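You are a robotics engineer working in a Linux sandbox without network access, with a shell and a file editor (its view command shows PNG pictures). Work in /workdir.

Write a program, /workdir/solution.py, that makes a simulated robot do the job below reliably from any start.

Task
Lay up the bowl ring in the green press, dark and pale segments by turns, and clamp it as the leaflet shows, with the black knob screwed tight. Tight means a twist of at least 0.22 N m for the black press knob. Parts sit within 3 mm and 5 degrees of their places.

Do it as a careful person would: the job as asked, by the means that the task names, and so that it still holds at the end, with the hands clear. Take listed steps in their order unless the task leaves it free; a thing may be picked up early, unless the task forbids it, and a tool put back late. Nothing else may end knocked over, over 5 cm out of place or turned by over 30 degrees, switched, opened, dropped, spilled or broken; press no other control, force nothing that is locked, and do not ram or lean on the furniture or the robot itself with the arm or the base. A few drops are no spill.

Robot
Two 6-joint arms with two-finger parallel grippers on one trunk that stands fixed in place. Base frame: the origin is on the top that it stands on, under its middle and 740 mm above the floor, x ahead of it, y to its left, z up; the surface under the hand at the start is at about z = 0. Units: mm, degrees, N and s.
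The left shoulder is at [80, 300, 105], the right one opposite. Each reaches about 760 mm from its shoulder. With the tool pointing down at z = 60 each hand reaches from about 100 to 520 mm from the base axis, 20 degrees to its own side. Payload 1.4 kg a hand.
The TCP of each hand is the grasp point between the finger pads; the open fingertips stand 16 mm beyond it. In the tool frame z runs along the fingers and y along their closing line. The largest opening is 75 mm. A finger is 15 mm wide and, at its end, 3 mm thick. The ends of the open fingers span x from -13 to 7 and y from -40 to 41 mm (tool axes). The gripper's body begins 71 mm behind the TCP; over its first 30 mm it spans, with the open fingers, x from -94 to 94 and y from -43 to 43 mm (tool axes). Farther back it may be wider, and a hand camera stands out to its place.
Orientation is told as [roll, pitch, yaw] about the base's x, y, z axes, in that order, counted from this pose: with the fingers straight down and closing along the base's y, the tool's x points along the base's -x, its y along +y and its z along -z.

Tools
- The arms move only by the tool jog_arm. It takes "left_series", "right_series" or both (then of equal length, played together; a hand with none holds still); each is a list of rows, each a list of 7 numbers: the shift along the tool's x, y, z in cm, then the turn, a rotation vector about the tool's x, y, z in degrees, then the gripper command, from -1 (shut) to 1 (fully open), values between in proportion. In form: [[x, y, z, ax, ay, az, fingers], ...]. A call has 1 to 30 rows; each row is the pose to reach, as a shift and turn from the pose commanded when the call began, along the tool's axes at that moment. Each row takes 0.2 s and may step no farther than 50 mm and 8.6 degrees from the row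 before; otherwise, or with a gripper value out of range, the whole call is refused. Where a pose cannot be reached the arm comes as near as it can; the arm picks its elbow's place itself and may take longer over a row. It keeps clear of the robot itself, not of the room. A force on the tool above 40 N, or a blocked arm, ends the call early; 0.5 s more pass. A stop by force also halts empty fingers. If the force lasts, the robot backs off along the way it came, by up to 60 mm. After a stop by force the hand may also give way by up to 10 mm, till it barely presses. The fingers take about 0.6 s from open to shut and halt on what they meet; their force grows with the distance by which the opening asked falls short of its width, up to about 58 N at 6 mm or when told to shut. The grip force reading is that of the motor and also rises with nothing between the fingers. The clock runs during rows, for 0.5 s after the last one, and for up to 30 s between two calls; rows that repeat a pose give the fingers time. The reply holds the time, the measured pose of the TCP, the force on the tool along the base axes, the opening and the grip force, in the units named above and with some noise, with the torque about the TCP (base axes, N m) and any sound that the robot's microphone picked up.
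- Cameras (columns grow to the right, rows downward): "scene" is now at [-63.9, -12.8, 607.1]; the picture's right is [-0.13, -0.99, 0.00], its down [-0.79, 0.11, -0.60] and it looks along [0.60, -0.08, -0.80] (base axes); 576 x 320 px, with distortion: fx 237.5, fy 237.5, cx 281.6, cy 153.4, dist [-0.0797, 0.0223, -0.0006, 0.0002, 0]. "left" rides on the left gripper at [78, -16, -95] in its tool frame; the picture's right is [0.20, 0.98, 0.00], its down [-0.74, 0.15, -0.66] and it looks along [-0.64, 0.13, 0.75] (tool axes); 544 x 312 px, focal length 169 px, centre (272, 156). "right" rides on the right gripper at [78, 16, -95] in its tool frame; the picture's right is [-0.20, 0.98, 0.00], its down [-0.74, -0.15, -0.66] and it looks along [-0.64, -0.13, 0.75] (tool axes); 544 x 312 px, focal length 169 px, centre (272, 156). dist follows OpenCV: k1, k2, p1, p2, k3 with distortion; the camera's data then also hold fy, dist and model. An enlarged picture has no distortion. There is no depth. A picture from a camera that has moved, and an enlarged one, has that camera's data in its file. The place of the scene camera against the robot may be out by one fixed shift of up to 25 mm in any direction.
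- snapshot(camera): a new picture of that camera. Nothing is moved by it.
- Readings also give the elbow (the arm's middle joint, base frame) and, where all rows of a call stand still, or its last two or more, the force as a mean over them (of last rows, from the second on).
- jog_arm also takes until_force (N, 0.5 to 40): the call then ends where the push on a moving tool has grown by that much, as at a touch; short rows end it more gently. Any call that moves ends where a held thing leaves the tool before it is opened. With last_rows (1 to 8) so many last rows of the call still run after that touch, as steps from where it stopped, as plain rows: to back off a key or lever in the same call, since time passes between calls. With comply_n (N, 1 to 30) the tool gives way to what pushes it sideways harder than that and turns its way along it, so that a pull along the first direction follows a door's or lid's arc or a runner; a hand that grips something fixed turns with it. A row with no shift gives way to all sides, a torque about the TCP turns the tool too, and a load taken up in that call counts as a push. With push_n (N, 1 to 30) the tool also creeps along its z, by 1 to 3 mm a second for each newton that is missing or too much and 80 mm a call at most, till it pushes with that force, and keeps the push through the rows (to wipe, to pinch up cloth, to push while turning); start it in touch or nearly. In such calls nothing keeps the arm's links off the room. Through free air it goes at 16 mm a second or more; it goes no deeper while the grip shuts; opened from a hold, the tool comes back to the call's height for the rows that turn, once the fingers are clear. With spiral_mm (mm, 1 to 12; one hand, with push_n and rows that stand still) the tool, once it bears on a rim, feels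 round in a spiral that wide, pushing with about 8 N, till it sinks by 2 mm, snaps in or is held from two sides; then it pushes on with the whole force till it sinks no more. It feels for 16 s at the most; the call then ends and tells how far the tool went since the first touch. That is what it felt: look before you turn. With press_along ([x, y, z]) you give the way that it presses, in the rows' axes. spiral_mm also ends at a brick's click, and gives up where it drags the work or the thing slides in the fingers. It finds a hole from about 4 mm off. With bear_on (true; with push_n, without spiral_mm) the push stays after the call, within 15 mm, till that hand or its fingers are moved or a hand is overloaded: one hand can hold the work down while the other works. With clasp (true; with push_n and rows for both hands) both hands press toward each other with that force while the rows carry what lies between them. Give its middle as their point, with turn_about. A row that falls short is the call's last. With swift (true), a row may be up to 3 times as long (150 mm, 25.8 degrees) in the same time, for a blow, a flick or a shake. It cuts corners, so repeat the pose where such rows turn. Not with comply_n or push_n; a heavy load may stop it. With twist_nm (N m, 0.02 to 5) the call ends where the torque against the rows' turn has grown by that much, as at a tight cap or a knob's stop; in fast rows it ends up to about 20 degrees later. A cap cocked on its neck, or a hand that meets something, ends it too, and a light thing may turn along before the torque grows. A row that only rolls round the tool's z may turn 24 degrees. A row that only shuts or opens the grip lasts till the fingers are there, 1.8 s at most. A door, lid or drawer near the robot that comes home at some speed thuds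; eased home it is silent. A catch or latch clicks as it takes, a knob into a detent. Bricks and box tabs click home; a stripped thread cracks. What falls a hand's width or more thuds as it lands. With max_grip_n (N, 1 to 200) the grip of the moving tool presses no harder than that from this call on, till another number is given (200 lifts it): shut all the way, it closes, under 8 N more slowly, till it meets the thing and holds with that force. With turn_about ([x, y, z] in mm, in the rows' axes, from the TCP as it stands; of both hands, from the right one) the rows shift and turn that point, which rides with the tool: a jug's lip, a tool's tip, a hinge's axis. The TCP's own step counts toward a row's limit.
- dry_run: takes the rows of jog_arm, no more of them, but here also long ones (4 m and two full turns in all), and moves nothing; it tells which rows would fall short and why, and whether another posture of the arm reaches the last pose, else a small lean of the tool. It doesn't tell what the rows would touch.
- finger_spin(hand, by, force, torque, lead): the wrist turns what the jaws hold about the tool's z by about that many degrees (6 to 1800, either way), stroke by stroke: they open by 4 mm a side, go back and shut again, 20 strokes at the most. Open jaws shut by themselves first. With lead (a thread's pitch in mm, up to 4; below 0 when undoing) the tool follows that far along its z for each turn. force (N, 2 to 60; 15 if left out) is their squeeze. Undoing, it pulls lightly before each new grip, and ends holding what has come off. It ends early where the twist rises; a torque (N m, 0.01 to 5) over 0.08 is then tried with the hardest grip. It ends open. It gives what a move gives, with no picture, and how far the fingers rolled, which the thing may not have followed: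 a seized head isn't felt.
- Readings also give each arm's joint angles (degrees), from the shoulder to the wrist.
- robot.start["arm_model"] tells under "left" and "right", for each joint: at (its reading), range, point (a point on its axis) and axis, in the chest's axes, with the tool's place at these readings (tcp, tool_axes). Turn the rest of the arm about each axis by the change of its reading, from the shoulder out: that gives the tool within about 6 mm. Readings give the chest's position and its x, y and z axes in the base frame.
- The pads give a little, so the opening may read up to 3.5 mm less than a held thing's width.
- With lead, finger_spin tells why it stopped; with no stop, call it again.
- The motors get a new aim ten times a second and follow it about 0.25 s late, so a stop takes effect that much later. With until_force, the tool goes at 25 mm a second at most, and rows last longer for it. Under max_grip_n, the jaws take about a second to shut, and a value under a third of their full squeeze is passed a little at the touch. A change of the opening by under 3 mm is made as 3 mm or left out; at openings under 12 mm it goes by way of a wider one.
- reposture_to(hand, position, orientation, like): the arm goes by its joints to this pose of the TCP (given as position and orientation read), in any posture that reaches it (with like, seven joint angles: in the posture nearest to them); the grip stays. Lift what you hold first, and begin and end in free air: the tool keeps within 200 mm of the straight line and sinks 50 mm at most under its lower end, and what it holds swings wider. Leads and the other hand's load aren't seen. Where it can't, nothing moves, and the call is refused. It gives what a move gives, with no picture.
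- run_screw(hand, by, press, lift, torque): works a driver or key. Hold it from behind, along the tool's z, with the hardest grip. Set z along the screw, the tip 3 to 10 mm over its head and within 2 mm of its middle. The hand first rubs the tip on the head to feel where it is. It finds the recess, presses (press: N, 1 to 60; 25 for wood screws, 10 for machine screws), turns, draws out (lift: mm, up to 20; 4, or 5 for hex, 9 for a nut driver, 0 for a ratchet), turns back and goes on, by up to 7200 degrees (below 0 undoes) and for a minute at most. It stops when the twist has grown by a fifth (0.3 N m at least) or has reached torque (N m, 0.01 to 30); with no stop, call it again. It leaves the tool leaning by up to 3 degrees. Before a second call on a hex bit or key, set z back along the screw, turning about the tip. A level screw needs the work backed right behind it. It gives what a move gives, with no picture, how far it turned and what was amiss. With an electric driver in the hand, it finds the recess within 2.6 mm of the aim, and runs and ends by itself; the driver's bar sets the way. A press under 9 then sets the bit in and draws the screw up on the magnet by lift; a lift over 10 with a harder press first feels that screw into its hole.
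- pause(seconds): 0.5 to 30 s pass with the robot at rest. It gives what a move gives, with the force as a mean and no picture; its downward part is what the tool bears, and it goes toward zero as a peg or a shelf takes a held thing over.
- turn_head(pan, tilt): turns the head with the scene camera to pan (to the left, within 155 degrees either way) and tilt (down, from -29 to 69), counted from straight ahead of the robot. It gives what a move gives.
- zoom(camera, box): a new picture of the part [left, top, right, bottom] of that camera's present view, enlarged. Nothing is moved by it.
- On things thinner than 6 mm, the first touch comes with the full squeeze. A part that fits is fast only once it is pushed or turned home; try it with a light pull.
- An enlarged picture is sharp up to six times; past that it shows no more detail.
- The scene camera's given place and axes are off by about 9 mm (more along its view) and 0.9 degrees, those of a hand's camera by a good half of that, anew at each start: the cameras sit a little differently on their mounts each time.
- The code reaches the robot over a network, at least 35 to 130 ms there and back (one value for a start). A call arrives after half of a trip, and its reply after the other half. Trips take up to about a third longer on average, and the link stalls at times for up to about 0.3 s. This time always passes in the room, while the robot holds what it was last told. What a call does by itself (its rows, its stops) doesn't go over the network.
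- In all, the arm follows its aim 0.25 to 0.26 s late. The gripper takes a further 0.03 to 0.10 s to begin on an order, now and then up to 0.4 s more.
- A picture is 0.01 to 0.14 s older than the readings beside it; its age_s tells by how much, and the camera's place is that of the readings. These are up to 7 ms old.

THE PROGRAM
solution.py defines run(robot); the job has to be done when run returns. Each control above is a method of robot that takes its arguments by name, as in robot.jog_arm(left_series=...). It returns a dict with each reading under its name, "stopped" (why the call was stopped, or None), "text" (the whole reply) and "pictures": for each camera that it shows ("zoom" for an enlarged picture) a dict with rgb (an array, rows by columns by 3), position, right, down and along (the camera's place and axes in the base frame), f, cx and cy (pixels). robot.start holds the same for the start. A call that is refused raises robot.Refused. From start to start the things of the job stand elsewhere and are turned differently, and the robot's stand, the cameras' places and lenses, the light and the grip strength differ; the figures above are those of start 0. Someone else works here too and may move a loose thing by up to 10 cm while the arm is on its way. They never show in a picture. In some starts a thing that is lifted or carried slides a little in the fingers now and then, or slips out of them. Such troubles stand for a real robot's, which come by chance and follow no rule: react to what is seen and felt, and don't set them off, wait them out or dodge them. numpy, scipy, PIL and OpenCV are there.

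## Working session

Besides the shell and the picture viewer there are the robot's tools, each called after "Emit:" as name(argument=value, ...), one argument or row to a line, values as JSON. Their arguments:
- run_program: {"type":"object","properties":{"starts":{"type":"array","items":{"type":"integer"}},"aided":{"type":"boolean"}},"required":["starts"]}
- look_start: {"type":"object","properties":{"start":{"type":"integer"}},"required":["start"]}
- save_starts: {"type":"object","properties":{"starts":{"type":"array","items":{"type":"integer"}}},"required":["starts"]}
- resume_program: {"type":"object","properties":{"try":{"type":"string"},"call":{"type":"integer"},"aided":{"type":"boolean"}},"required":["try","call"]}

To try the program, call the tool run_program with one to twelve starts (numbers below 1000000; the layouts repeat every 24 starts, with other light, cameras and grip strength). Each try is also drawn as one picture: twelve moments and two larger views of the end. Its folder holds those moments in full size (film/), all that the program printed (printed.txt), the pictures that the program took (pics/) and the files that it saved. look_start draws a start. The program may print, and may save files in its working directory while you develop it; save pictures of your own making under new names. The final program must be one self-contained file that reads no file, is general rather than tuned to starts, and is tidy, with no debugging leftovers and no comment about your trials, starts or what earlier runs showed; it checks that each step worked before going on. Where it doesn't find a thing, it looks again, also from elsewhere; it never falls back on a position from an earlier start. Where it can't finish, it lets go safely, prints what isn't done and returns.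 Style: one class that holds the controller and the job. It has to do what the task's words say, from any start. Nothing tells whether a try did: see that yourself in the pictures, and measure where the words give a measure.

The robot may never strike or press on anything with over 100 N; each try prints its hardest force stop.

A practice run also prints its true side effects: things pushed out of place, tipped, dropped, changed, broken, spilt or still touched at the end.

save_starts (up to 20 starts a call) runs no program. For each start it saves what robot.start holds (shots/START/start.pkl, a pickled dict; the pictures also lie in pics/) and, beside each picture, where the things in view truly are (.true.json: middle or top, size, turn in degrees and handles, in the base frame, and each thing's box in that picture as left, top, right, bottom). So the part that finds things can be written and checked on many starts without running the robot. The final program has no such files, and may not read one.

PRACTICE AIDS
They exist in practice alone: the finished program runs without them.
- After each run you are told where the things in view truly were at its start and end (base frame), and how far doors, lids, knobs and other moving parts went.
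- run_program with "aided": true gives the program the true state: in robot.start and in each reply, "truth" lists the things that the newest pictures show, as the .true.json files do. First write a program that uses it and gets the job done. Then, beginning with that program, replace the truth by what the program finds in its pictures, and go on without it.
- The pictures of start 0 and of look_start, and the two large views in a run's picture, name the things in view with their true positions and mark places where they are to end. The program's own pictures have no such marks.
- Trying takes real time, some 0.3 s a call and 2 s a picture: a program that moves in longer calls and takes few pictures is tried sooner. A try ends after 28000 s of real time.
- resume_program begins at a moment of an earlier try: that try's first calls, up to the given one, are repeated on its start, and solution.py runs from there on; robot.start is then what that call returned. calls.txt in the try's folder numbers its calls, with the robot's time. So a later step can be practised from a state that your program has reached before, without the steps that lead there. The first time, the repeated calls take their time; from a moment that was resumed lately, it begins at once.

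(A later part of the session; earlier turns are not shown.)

```bash
cd /workdir && cat mk.sh
```

```text
#!/bin/sh
cd /workdir && cat src/10_geo.py src/20_solids.py src/30_vision.py src/40_grips.py src/50_class.py src/60_plan.py src/70_job.py > dev/job.py && grep -v '# dbg$' dev/job.py > dev/final.py && python -m py_compile dev/job.py dev/final.py && wc -l dev/job.py dev/final.py
```

```bash
cd /workdir && sed -n 1,480p dev/final.py
```

```text
"""Lay up a ten-segment bowl ring in its press and clamp it with plate, collar and knob.

Units are mm, degrees, N and s. A pose is a 4 x 4 matrix. The world frame is the base frame as the
scene camera sees it, levelled on the work board; each arm is calibrated against it on the press.
"""
from contextlib import suppress
from itertools import islice, product
from types import SimpleNamespace as Record

import cv2
import numpy as np
from numpy.linalg import inv, norm, solve
from scipy.spatial import ConvexHull
from scipy.spatial.transform import Rotation

# ---------------------------------------------------------------------------------- rigid motions

X, Y, Z = np.eye(3)
DOWN = np.diag([-1.0, 1.0, -1.0])  # the tool's axes at roll = pitch = yaw = 0


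def pose(axes=np.eye(3), at=(0, 0, 0)):
    axes, at = np.asarray(axes), np.asarray(at)
    T = np.zeros(np.broadcast_shapes(axes.shape[:-2], at.shape[:-1]) + (4, 4))
    T[..., :3, :3], T[..., :3, 3], T[..., 3, 3] = axes, at, 1
    return T


def turn(vector):
    return pose(Rotation.from_rotvec(vector, degrees=True).as_matrix())


def shift(vector):
    return pose(at=vector)


def turn_vector(T):
    return Rotation.from_matrix(T[..., :3, :3]).as_rotvec(degrees=True)


def moved(T, points):
    return points @ np.swapaxes(T[..., :3, :3], -1, -2) + T[..., None, :3, 3]


def difference(A, B):
    """The shift and the turn, both along the world's axes, that lead from pose B to pose A."""
    return np.concatenate([A[..., :3, 3] - B[..., :3, 3], turn_vector(A @ inv(B))], -1)


def nudged(T, step):
    """Pose T after a shift and a turn about its own origin, as `difference` gives them."""
    return pose(turn(step[..., 3:])[..., :3, :3] @ T[..., :3, :3], T[..., :3, 3] + step[..., :3])


def tilt(direction):
    """The angle between a direction and the vertical."""
    return np.degrees(np.arccos(np.clip(direction[..., 2], -1, 1)))


def unit(vector):
    return vector / (norm(vector, axis=-1, keepdims=True) + 1e-12)


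def ramp(value, zero, one):
    return np.clip((value - zero) / (one - zero), 0, 1)


# --------------------------------------------------------------------------------- arm kinematics

SHOULDER = {'left': np.array([60, 300, 105.1]), 'right': np.array([60, -300, 105.1])}
UPPER_ARM, FOREARM, WRIST_LINK, FOREARM_BEND = 264.0, 252.25, 74.0, np.radians(13.76)
WRIST = np.array([-44, 0, -166.3])  # where the last two axes meet, in the tool frame
JOINT_RANGE = np.array([[-88, 88], [-60, 110], [34, 170], [-86, 86.5], [10, 170], [-116, 116]])
MAST_RADIUS, SHOULDER_RADIUS = 60.0, 58.0  # how far a hand keeps from the head's mast and from the shoulders
# The points of the hand that stand out most, in the tool frame, each with the room it needs from the upper arm's axis.
BULGES = np.array([[x, way * y, z, room] for x, y, z, room in ((75, 11, -106, 63), (0, 64, -71, 50), (-69, 36, -59, 74))
                   for way in (1, -1)])


def mirrored(side, joints):
    """The left arm's joint angles are counted here as on the right arm; this converts either way."""
    return joints * [-1, 1, 1, 1, -1, -1] + [0, 0, 0, 0, 180, 0] if side == 'left' else joints


def forward(side, joints):
    """The tool's pose at the given joint angles."""
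    a, b, c, d, e, f = np.radians(np.moveaxis(joints, -1, 0))[..., None]
    out, across = np.cos(a) * X + np.sin(a) * Y, np.cos(a) * Y - np.sin(a) * X
    upper, fore, link = (np.sin(t) * out + np.cos(t) * Z for t in (b, b + c - FOREARM_BEND, b + c + d))
    z = np.cos(e) * across + np.sin(e) * link
    x = np.cross(across, link)
    x = np.cos(f) * x + np.sin(f) * np.cross(z, x)
    axes = np.stack([x, np.cross(z, x), z], -1)
    wrist = SHOULDER[side] + 20 * out + UPPER_ARM * upper + FOREARM * fore + WRIST_LINK * link
    return pose(axes, wrist - axes @ WRIST)


def inverse(side, T):
    """The joint angles that give a pose of the tool, whether or not they lie within their ranges."""
    def dot(u, v):
        return (u * v).sum(-1, keepdims=True)

    x, z = T[..., :3, 0], T[..., :3, 2]
    wrist = T[..., :3, 3] + T[..., :3, :3] @ WRIST - SHOULDER[side]
    a = np.arctan2(wrist[..., 1:2], wrist[..., :1])
    out, across = np.cos(a) * X + np.sin(a) * Y, np.cos(a) * Y - np.sin(a) * X
    pitch = np.arctan2(dot(z, out), z[..., 2:]) % (2 * np.pi)
    link = np.sin(pitch) * out + np.cos(pitch) * Z
    x0 = np.cross(across, link)
    reach, height = dot(wrist - WRIST_LINK * link, out) - 20, (wrist - WRIST_LINK * link)[..., 2:]
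    cosine = (reach ** 2 + height ** 2 - UPPER_ARM ** 2 - FOREARM ** 2) / (2 * UPPER_ARM * FOREARM)
    c = np.arccos(np.clip(cosine, -1, 1))
    b = np.arctan2(reach, height) - np.arctan2(FOREARM * np.sin(c), UPPER_ARM + FOREARM * cosine)
    c = c + FOREARM_BEND
    e = np.arccos(np.clip(dot(z, across), -1, 1))
    f = np.arctan2(dot(x, np.cross(z, x0)), dot(x, x0))
    return np.degrees(np.concatenate([a, b, c, pitch - b - c, e, f], -1))


def folded(swing):
    """The joint angles that hold the hand high and near, at an angle of the first joint."""
    return np.array([swing, -12, 78, 80, 90, 0])


def fold_room(joints):
    """How much further the elbow can fold before the hand comes too near the upper arm."""
    elbow = SHOULDER['right'] + [20, 0, UPPER_ARM]
    x, y, z = np.moveaxis(moved(forward('right', joints * [0, 0, 1, 1, 1, 1]), BULGES[:, :3]) - elbow, -1, 0)
    needed = np.sqrt(np.maximum(BULGES[:, 3] ** 2 - y ** 2, 0))
    return np.degrees(np.arctan2(x, -z) % (2 * np.pi) - needed / np.hypot(x, z)).min(-1) - 3


def leeway(joints):
    """How far the joint nearest to the end of its range is from it; negative if out of reach."""
    return np.minimum(np.minimum(joints - JOINT_RANGE[:, 0], JOINT_RANGE[:, 1] - joints).min(-1), fold_room(joints))


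def in_range(joints, beyond=0.0):
    """The nearest joint angles that lie no more than so far beyond their ranges."""
    joints = np.clip(joints, JOINT_RANGE[:, 0] - beyond, JOINT_RANGE[:, 1] + beyond)
    joints[..., 2] += np.minimum(fold_room(joints) + beyond, 0)
    return joints


def jacobian(function, at, step=0.01):
    """How the pose(s) that a function returns change with each of its parameters."""
    here = function(at)
    return np.stack([difference(function(at + d), here) / step for d in np.eye(at.shape[-1]) * step], -1)


# ------------------------------------------------------------------------------------ the things

BOARD_SIZE, BOARD_TOP = np.array([340, 700]), 14.0
PRESS_RADIUS, PRESS_FLOOR, RIM_HEIGHT, STEP_HEIGHT = 92.0, 27.5, 5.0, 3.0
STUD_RADIUS, THREAD_TOP, STUD_TOP, THREAD_PITCH = 4.0, 91.5, 100.0, 1.25
RING_RADIUS = 64.0  # from the stud to the middle of a seated segment
HOLE_RADIUS, HUB_RADIUS = 4.2, 17.0


def polygon(radius, count, phase=0.0):
    angles = np.radians(phase + np.arange(count) * 360 / count)
    return radius * np.c_[np.cos(angles), np.sin(angles)]


def prism(outline, bottom, top):
    return np.vstack([np.c_[outline, np.full(len(outline), z)] for z in (bottom, top)])


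def cylinder(radius, bottom, top, chamfer=0.0, count=24):
    rings = [prism(polygon(radius, count), bottom + chamfer, top - chamfer)]
    return np.vstack(rings + [prism(polygon(radius - chamfer, count), bottom, top)] * bool(chamfer))


def make_solid(pieces, gap, holes=(), keep=None):
    """A solid made of convex pieces, with points along its edges and the faces that meet there.

    `holes` are (height, way it faces) of the mouths of its bore; `keep` selects among the edges.
    """
    hulls, edges = [], []
    for number, corners in enumerate(pieces):
        hull = ConvexHull(corners)
        hulls.append(np.unique(hull.equations.round(5), axis=0))
        normals = hull.equations[:, :3]
        for face, k in np.ndindex(hull.neighbors.shape):
            other = hull.neighbors[face, k]
            if other > face and normals[face] @ normals[other] < 0.9999:
                a, b = corners[np.delete(hull.simplices[face], k)]
                count = max(1, round(norm(b - a) / gap))
                edges += [[*(a + (b - a) * (i + 0.5) / count), *unit(b - a), *normals[face], *normals[other], number]
                          for i in range(count)]
    for height, way in holes:
        edges += [[*(HOLE_RADIUS * out), height, -out[1], out[0], 0, 0, 0, way, 0, 0, way, -1]
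                  for out in polygon(1, 32)]
    points, along, face_a, face_b, piece = np.split(np.array(edges), [3, 6, 9, 12], axis=1)
    piece = piece[:, 0]
    use = np.ones(len(points), bool) if keep is None else keep(points, along)
    for number, planes in enumerate(hulls):
        use &= (piece == number) | (piece < 0) | (outside(planes, points - 0.4 * unit(face_a + face_b)) > -0.1)
    sharp = ((face_a * face_b).sum(1) < 0.9) | (piece < 0)
    return Record(pieces=pieces, hulls=hulls, points=points[use], along=along[use], face_a=face_a[use],
                  face_b=face_b[use], piece=piece[use], sharp=sharp[use], radius=norm(points, axis=1).max())


def outside(planes, points):
    """How far points lie outside a convex piece (a lower bound; negative inside)."""
    return (points @ planes[:, :3].T + planes[:, 3]).max(-1)


def lowest(solid, T):
    return min(moved(T, piece)[..., 2].min() for piece in solid.pieces)


def make_press(contents=()):
    """The press, with the convex pieces that lie in it. Only its edges round the stud are used."""
    def decagon(apothem):
        return polygon(apothem / np.cos(np.radians(18)), 10, 18)

    def distinct(points, along):
        radius = norm(points[:, :2], axis=1)
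        round_the_stud = abs((unit(points[:, :2]) * along[:, :2]).sum(1)) < 0.5
        return (radius < 10) | round_the_stud & (abs(along[:, 2]) < 0.5) & (points[:, 2] > BOARD_TOP + 1)

    inner, outer = decagon(75.7), decagon(83.0)
    rim = [prism([inner[i - 1], inner[i], outer[i], outer[i - 1]], PRESS_FLOOR, PRESS_FLOOR + RIM_HEIGHT)
           for i in range(10)]
    return make_solid([cylinder(PRESS_RADIUS, BOARD_TOP, PRESS_FLOOR, count=40),
                       prism(decagon(52.3), PRESS_FLOOR, PRESS_FLOOR + STEP_HEIGHT),
                       cylinder(STUD_RADIUS, PRESS_FLOOR + STEP_HEIGHT, THREAD_TOP),
                       cylinder(STUD_RADIUS - 1, THREAD_TOP, STUD_TOP), *rim, *contents], 4, keep=distinct)


def leanings(tilts, count):
    """Level, and each of the tilts toward so many sides."""
    return [np.eye(4)] + [turn(angle * np.r_[way, 0]) for angle in tilts for way in polygon(1, count)]


def spins(span, step):
    return [turn(angle * Z) for angle in np.arange(0, span, step)]


BOARD = make_solid([prism(BOARD_SIZE / 2 * [[1, 1], [-1, 1], [-1, -1], [1, -1]], 0, BOARD_TOP)], 8,
                   keep=lambda points, along: points[:, 2] > BOARD_TOP - 0.1)
PRESS = make_press()
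PRESS_BASE = make_solid(PRESS.pieces[:1], 4)

# A segment's x points out of the ring and its y along it. `rests` are the ways a part can lie on
# a level top, `guesses` the attitudes that a picture is searched for.
SEGMENT = make_solid([prism([[10.9, -24], [10.9, 24], [-10.9, 16.95], [-10.9, -16.95]], -10.9, 10.9)], 2)
SEGMENT.rests = [np.eye(4), turn(90 * Y), turn(-90 * Y), turn(90 * X) @ turn(-18 * Z)]
SEGMENT.guesses = np.array([lean @ spin @ rest for lean in leanings([27], 6) for rest in SEGMENT.rests[:3]
                            for spin in spins(360 if rest[2, 2] > 0.5 else 180, 15)]
                           + [spin @ SEGMENT.rests[3] for spin in spins(360, 15)])
COLLAR = make_solid([cylinder(13, -5, 5, 0.7)], 2, holes=[(5, 1), (-5, -1)])
COLLAR.guesses = np.array(leanings([22, 45, 67, 90], 16))
KNOB = make_solid([cylinder(16.5, -3, 11, 1.2), cylinder(11, -11, -3, 0.5)]
                  + [cylinder(6.5, -3, 11, 1.5, 18) + np.r_[at, 0] for at in polygon(15.5, 6)], 3,
                  holes=[(11, 1), (-11, -1)])
KNOB.guesses = np.array([lean @ spin for lean in leanings([20], 8) + [turn(180 * X)] for spin in spins(60, 15)]
                        + [heading @ turn(angle * X) @ spin for angle in (38, 55, 72, 90, 115)
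                           for heading in spins(360, 15) for spin in spins(60, 30)])
PLATE = make_solid([cylinder(78, -12, -4), cylinder(HUB_RADIUS, -4, 12, 0.8, 32)], 3, holes=[(12, 1)])
PLATE.guesses = np.array(leanings([14, 28, 40], 12))
SOLIDS = {'dark': SEGMENT, 'pale': SEGMENT, 'plate': PLATE, 'collar': COLLAR, 'knob': KNOB}
OPAQUE = SOLIDS | {'plate': make_solid(PLATE.pieces[1:], 3)}  # what of each part hides other things
NAMES = {'dark': 'dark segment', 'pale': 'pale segment', 'plate': 'clear plate', 'collar': 'brass collar',
         'knob': 'black knob'}

# A finger in the tool frame, with its pad at y = 0: (z, x from, x to, thickness) from the tip back.
FINGER_SECTIONS = np.array([[16, -5.5, 6.5, 2], [-20, -37, 6.5, 6], [-37, -58, 7, 12], [-48, -94, 7.5, 18],
                            [-66, -95, 8, 23]])
FINGER = make_solid([np.array([[x, y, z] for z, x0, x1, thick in FINGER_SECTIONS[i:i + 2]
                               for x in (x0, x1) for y in (0, thick)]) for i in range(4)], 4)


def finger_poses(opening):
    """The two fingers in the tool frame; the second is the mirror image of the first."""
    return [mirror @ shift(opening / 2 * Y) for mirror in (np.eye(4), np.diag([1.0, -1, 1, 1]))]


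# --------------------------------------------------------------------------------------- pictures

GAMMA = 2.2


def chroma(rgb):
    """Per pixel: the log ratios of red to green and of green to blue."""
    level = np.log(cv2.GaussianBlur(rgb.astype(np.float32), (0, 0), 0.9) + 6)
    return level[..., :2] - level[..., 1:]


def white_point(rgb, where=True):
    """The chroma of the grey table, which has to fill most of the picture or of the given part of it."""
    colours, bright = chroma(rgb), (rgb.mean(2) > 80) & where
    white, samples = np.median(colours[bright], 0), colours[bright & (rgb.max(2) < 245)]
    for width in (0.08, 0.05, 0.03, 0.03):
        near = samples[abs(samples - white).max(1) < width]
        white = np.median(near, 0) if len(near) else white
    return white


def camera_pose(picture):
    axes = np.c_[picture['right'], picture['down'], picture['along']]
    return pose(Rotation.from_matrix(axes).as_matrix(), picture['position'])


def make_view(picture, T, white):
    """A picture taken from pose T. `blockers` are the (solid, pose) known to stand in its way."""
    rgb = picture['rgb'].astype(np.float32)
    red, yellow = np.moveaxis(chroma(rgb) - white, -1, 0).astype(np.float32)
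    tone = np.log(rgb + 15)
    return Record(T=T, f=picture['f'], centre=np.array([picture['cx'], picture['cy']]) - 0.5, rgb=rgb,
                  size=np.array(rgb.shape[1::-1]), red=red, yellow=yellow, blockers=[], colours={},
                  grey=cv2.GaussianBlur(rgb.mean(2), (0, 0), 0.9), free=np.ones(rgb.shape[:2], np.uint8),
                  light=np.exp(GAMMA * tone), tone=tone - cv2.GaussianBlur(tone, (0, 0), 6))  # without soft shadows


def colour_map(view, kind):
    """How much each pixel has the colour of that kind of thing, from 0 to 1."""
    if kind not in view.colours:
        view.colours[kind] = colour_rule(view, kind)
    return view.colours[kind]


def colour_rule(view, kind):
    red, yellow = view.red, view.yellow
    warmth, gold = yellow + red, yellow - red
    glare = ramp(view.grey, 225, 245)  # where the picture is blown out, all that is known is that the thing is light
    if kind == 'dark':
        return ramp(warmth, 0.1, 0.25) * ramp(warmth, 1.1, 0.9) * ramp(gold, 0.01, -0.03) * (1 - glare)
    if kind == 'pale':
        cream = ramp(warmth, 0.05, 0.1) * ramp(gold, 0, 0.025) * ramp(gold, 0.17, 0.13) * ramp(yellow, 0.33, 0.27)
        return np.maximum(cream, 0.5 * glare)
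    if kind == 'collar':
        return ramp(gold, 0.13, 0.2) * ramp(yellow, 0.12, 0.22) * ramp(warmth, 0.05, 0.2)
    if kind == 'knob':
        neutral = ramp(abs(warmth), 0.3, 0.18) * ramp(abs(gold), 0.2, 0.1)
        width = int(20 * view.f * max(-view.T[2, 2], 0.4) / view.T[2, 3]) | 1
        black = neutral * ramp(view.grey, 100, 55)  # a sheen may grey its top, but not its rim and bore
        filled = cv2.morphologyEx(black, cv2.MORPH_CLOSE, np.ones((width, width)))
        return np.minimum(filled, neutral * ramp(view.grey, 150, 120))
    if kind == 'press':
        return ramp(gold, 0.15, 0.3) * ramp(red, -0.05, -0.15)
    if kind == 'board':
        return ramp(warmth, -0.08, -0.2) * ramp(gold, 0.2, 0.12) * (1 - glare)
    return ramp(warmth, -0.28, -0.16) * ramp(warmth, 0.08, 0.03) * ramp(gold, 0.15, 0.1)  # it greys the board's blue


def project(view, points):
    seen = moved(inv(view.T), points)
    return seen[..., :2] / np.maximum(seen[..., 2:], 1) * view.f + view.centre


def point_at(view, pixels, height):
    """The points at a given height that show at the given pixels."""
    rays = (pixels - view.centre) / view.f @ view.T[:3, :2].T + view.T[:3, 2]
    return view.T[:3, 3] + rays * (height - view.T[2, 3]) / np.minimum(rays[..., 2:], -0.02)


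def sample(image, pixels):
    pixels = pixels.astype(np.float32)
    return cv2.remap(image, pixels[..., 0], pixels[..., 1], cv2.INTER_LINEAR, borderMode=cv2.BORDER_REPLICATE)


def from_above(view, image, middle, size, cell, height):
    """An image as a map of the level plane at a given height, and the point that each cell shows."""
    x, y = (np.arange(-half, half + 1, cell) for half in np.broadcast_to(size, 2) / 2)
    points = np.stack(np.broadcast_arrays(middle[0] + x[:, None], middle[1] + y, height), -1)
    pixels = project(view, points)
    return sample(image.astype(np.float32), pixels) * ((pixels >= 0) & (pixels < view.size)).all(-1), points


def fill(image, outlines):
    for corners in outlines:
        cv2.fillConvexPoly(image, cv2.convexHull((corners * 8).astype(np.int32)), 1, shift=3)
    return image


def silhouette(view, things):
    """The pixels that the (solid, pose) cover."""
    return fill(np.zeros(view.size[::-1], np.uint8),
                [project(view, moved(T, corners)) for solid, T in things for corners in solid.pieces])


def hidden(planes, eye, points, swell):
    """Whether a convex piece, grown by `swell`, lies between the eye and each point."""
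    start = planes[:, :3] @ eye + planes[:, 3] - swell
    slope = (points - eye) @ planes[:, :3].T
    cross = -start / np.where(slope == 0, 1e-9, slope)
    return np.where(slope < 0, cross, 0).max(1) < np.where(slope < 0, 1, cross).min(1).clip(None, 1)


def visible_edges(view, solid, T):
    """The edge points of a solid that show: their indices, and which of them lie on its outline."""
    eye = moved(inv(T), view.T[None, :3, 3])[0]
    front_a = (solid.face_a * (eye - solid.points)).sum(1) > 0
    front_b = (solid.face_b * (eye - solid.points)).sum(1) > 0
    pixels = project(view, moved(T, solid.points))
    index = np.flatnonzero(((front_a ^ front_b) | front_a & front_b & solid.sharp)
                           & ((pixels > 3) & (pixels < view.size - 4)).all(1))
    for number, planes in enumerate(solid.hulls):
        index = index[~hidden(planes, eye, solid.points[index], -0.2) | (solid.piece[index] == number)]
    for other, place in view.blockers:
        local, swell = inv(place), 1.0 if other is FINGER else -0.3
        for planes in other.hulls:
            points = moved(local @ T, solid.points[index])
            index = index[~hidden(planes, moved(local, view.T[None, :3, 3])[0], points, swell)]
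    return index, (front_a ^ front_b)[index]


def edge_evidence(view, solid, T, offsets, colour):
    """Look across each visible edge point, at the offsets in pixels, for a matching edge.

    With a colour map it is the outline of that colour that counts, else any sharp change of tone.
    Returns the strength at each offset and how each point moves with the pose.
    """
    index, outline = visible_edges(view, solid, T)
    if colour is not None:
        index = index[outline]
    if len(index) < 8:
        return None
    points = moved(T, solid.points[index])
    pixels = project(view, points)
    along = unit(project(view, points + 0.01 * solid.along[index] @ T[:3, :3].T) - pixels)
    across = along[:, ::-1] * [1, -1]
    seen = moved(inv(view.T), points)
    gain = (np.c_[across, -(across * seen[:, :2]).sum(1) / seen[:, 2]] * view.f / seen[:, 2:]) @ view.T[:3, :3].T
    outward = np.sign((gain * ((solid.face_a + solid.face_b)[index] @ T[:3, :3].T)).sum(1, keepdims=True) + 1e-9)
    across, gain = across * outward, gain * outward
    line = pixels[:, None] + offsets[:, None] * across[:, None]
    image = colour if colour is not None else view.tone if offsets[-1] > 2.9 else view.light
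    profile = sum(sample(image, line + s * along[:, None]) for s in (-1.2, 0, 1.2)) / 3
    if image is view.light:  # blur leaves an edge in its place only in linear light
        profile /= GAMMA * profile.mean(1, keepdims=True)
    slope = np.gradient(profile, offsets, axis=1)
    if colour is None:
        strength = np.clip(norm(slope, axis=2) - 0.015, 0, None) ** 2
        strength /= strength.max(1, keepdims=True) + 0.05 ** 2
    else:
        strength = np.clip(-slope * 3, 0, None)
    return strength, np.c_[gain, np.radians(np.cross(points - T[:3, 3], gain))]


def fit_pose(views, solid, guess, spread, searches, colour=None, axes=np.eye(3), start=None):
    """Move a solid from a guessed pose till its edges lie on those in one picture or several.

    `spread` is the uncertainty of the guess (shift and turn along `axes`), `searches` how many
    pixels each round looks to either side. The result has the pose, its information matrix, the
    count of visible edge points and the share of them that was found.
    """
    frame = np.kron(np.eye(2), axes)
    prior = frame @ np.diag(1.0 / np.square(spread)) @ frame.T
    fit = Record(T=guess if start is None else start, information=prior, support=0.0, count=0)
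    for search in searches:
        step = max(0.5, search / 16)
        offsets = np.arange(-search, search + 0.1, step)
        evidence = [edges for view in np.atleast_1d(views)
                    if (edges := edge_evidence(view, solid, fit.T, offsets, colour))]
        if not evidence:
            return Record(T=fit.T, information=prior, support=0.0, count=0)
        strength, J = map(np.vstack, zip(*evidence))
        pull, change = prior @ difference(guess, fit.T), np.zeros(6)
        for width in np.geomspace(search / 2, max(0.8, step * 1.2), 7):
            vote = strength * np.exp(-0.5 * ((offsets - (J @ change)[:, None]) / width) ** 2) * step
            total = vote.sum(1)
            weighted = J.T * total / (total + 0.35) / max(width, 1) ** 2
            fit.information = weighted @ J + prior
            change = solve(fit.information, weighted @ (vote @ offsets / (total + 1e-9)) + pull)
        fit.T, fit.count, fit.support = nudged(fit.T, change), len(total), np.minimum(total / 0.9, 1).mean()
    return fit


def overlap(view, solid, T, colour):
    """How well a solid covers a patch of its colour: 1 at best, less for gaps in it or spill round it."""
    inside = silhouette(view, [(solid, T)])
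    width = int(3 * view.f / norm(T[:3, 3] - view.T[:3, 3])) + 1
    halo = (cv2.dilate(inside, np.ones((2 * width + 1,) * 2, np.uint8)) - inside) * view.free
    inside = inside * view.free
    return (colour * inside).sum() / (inside.sum() + 2 * (colour * halo).sum() + 1)
```

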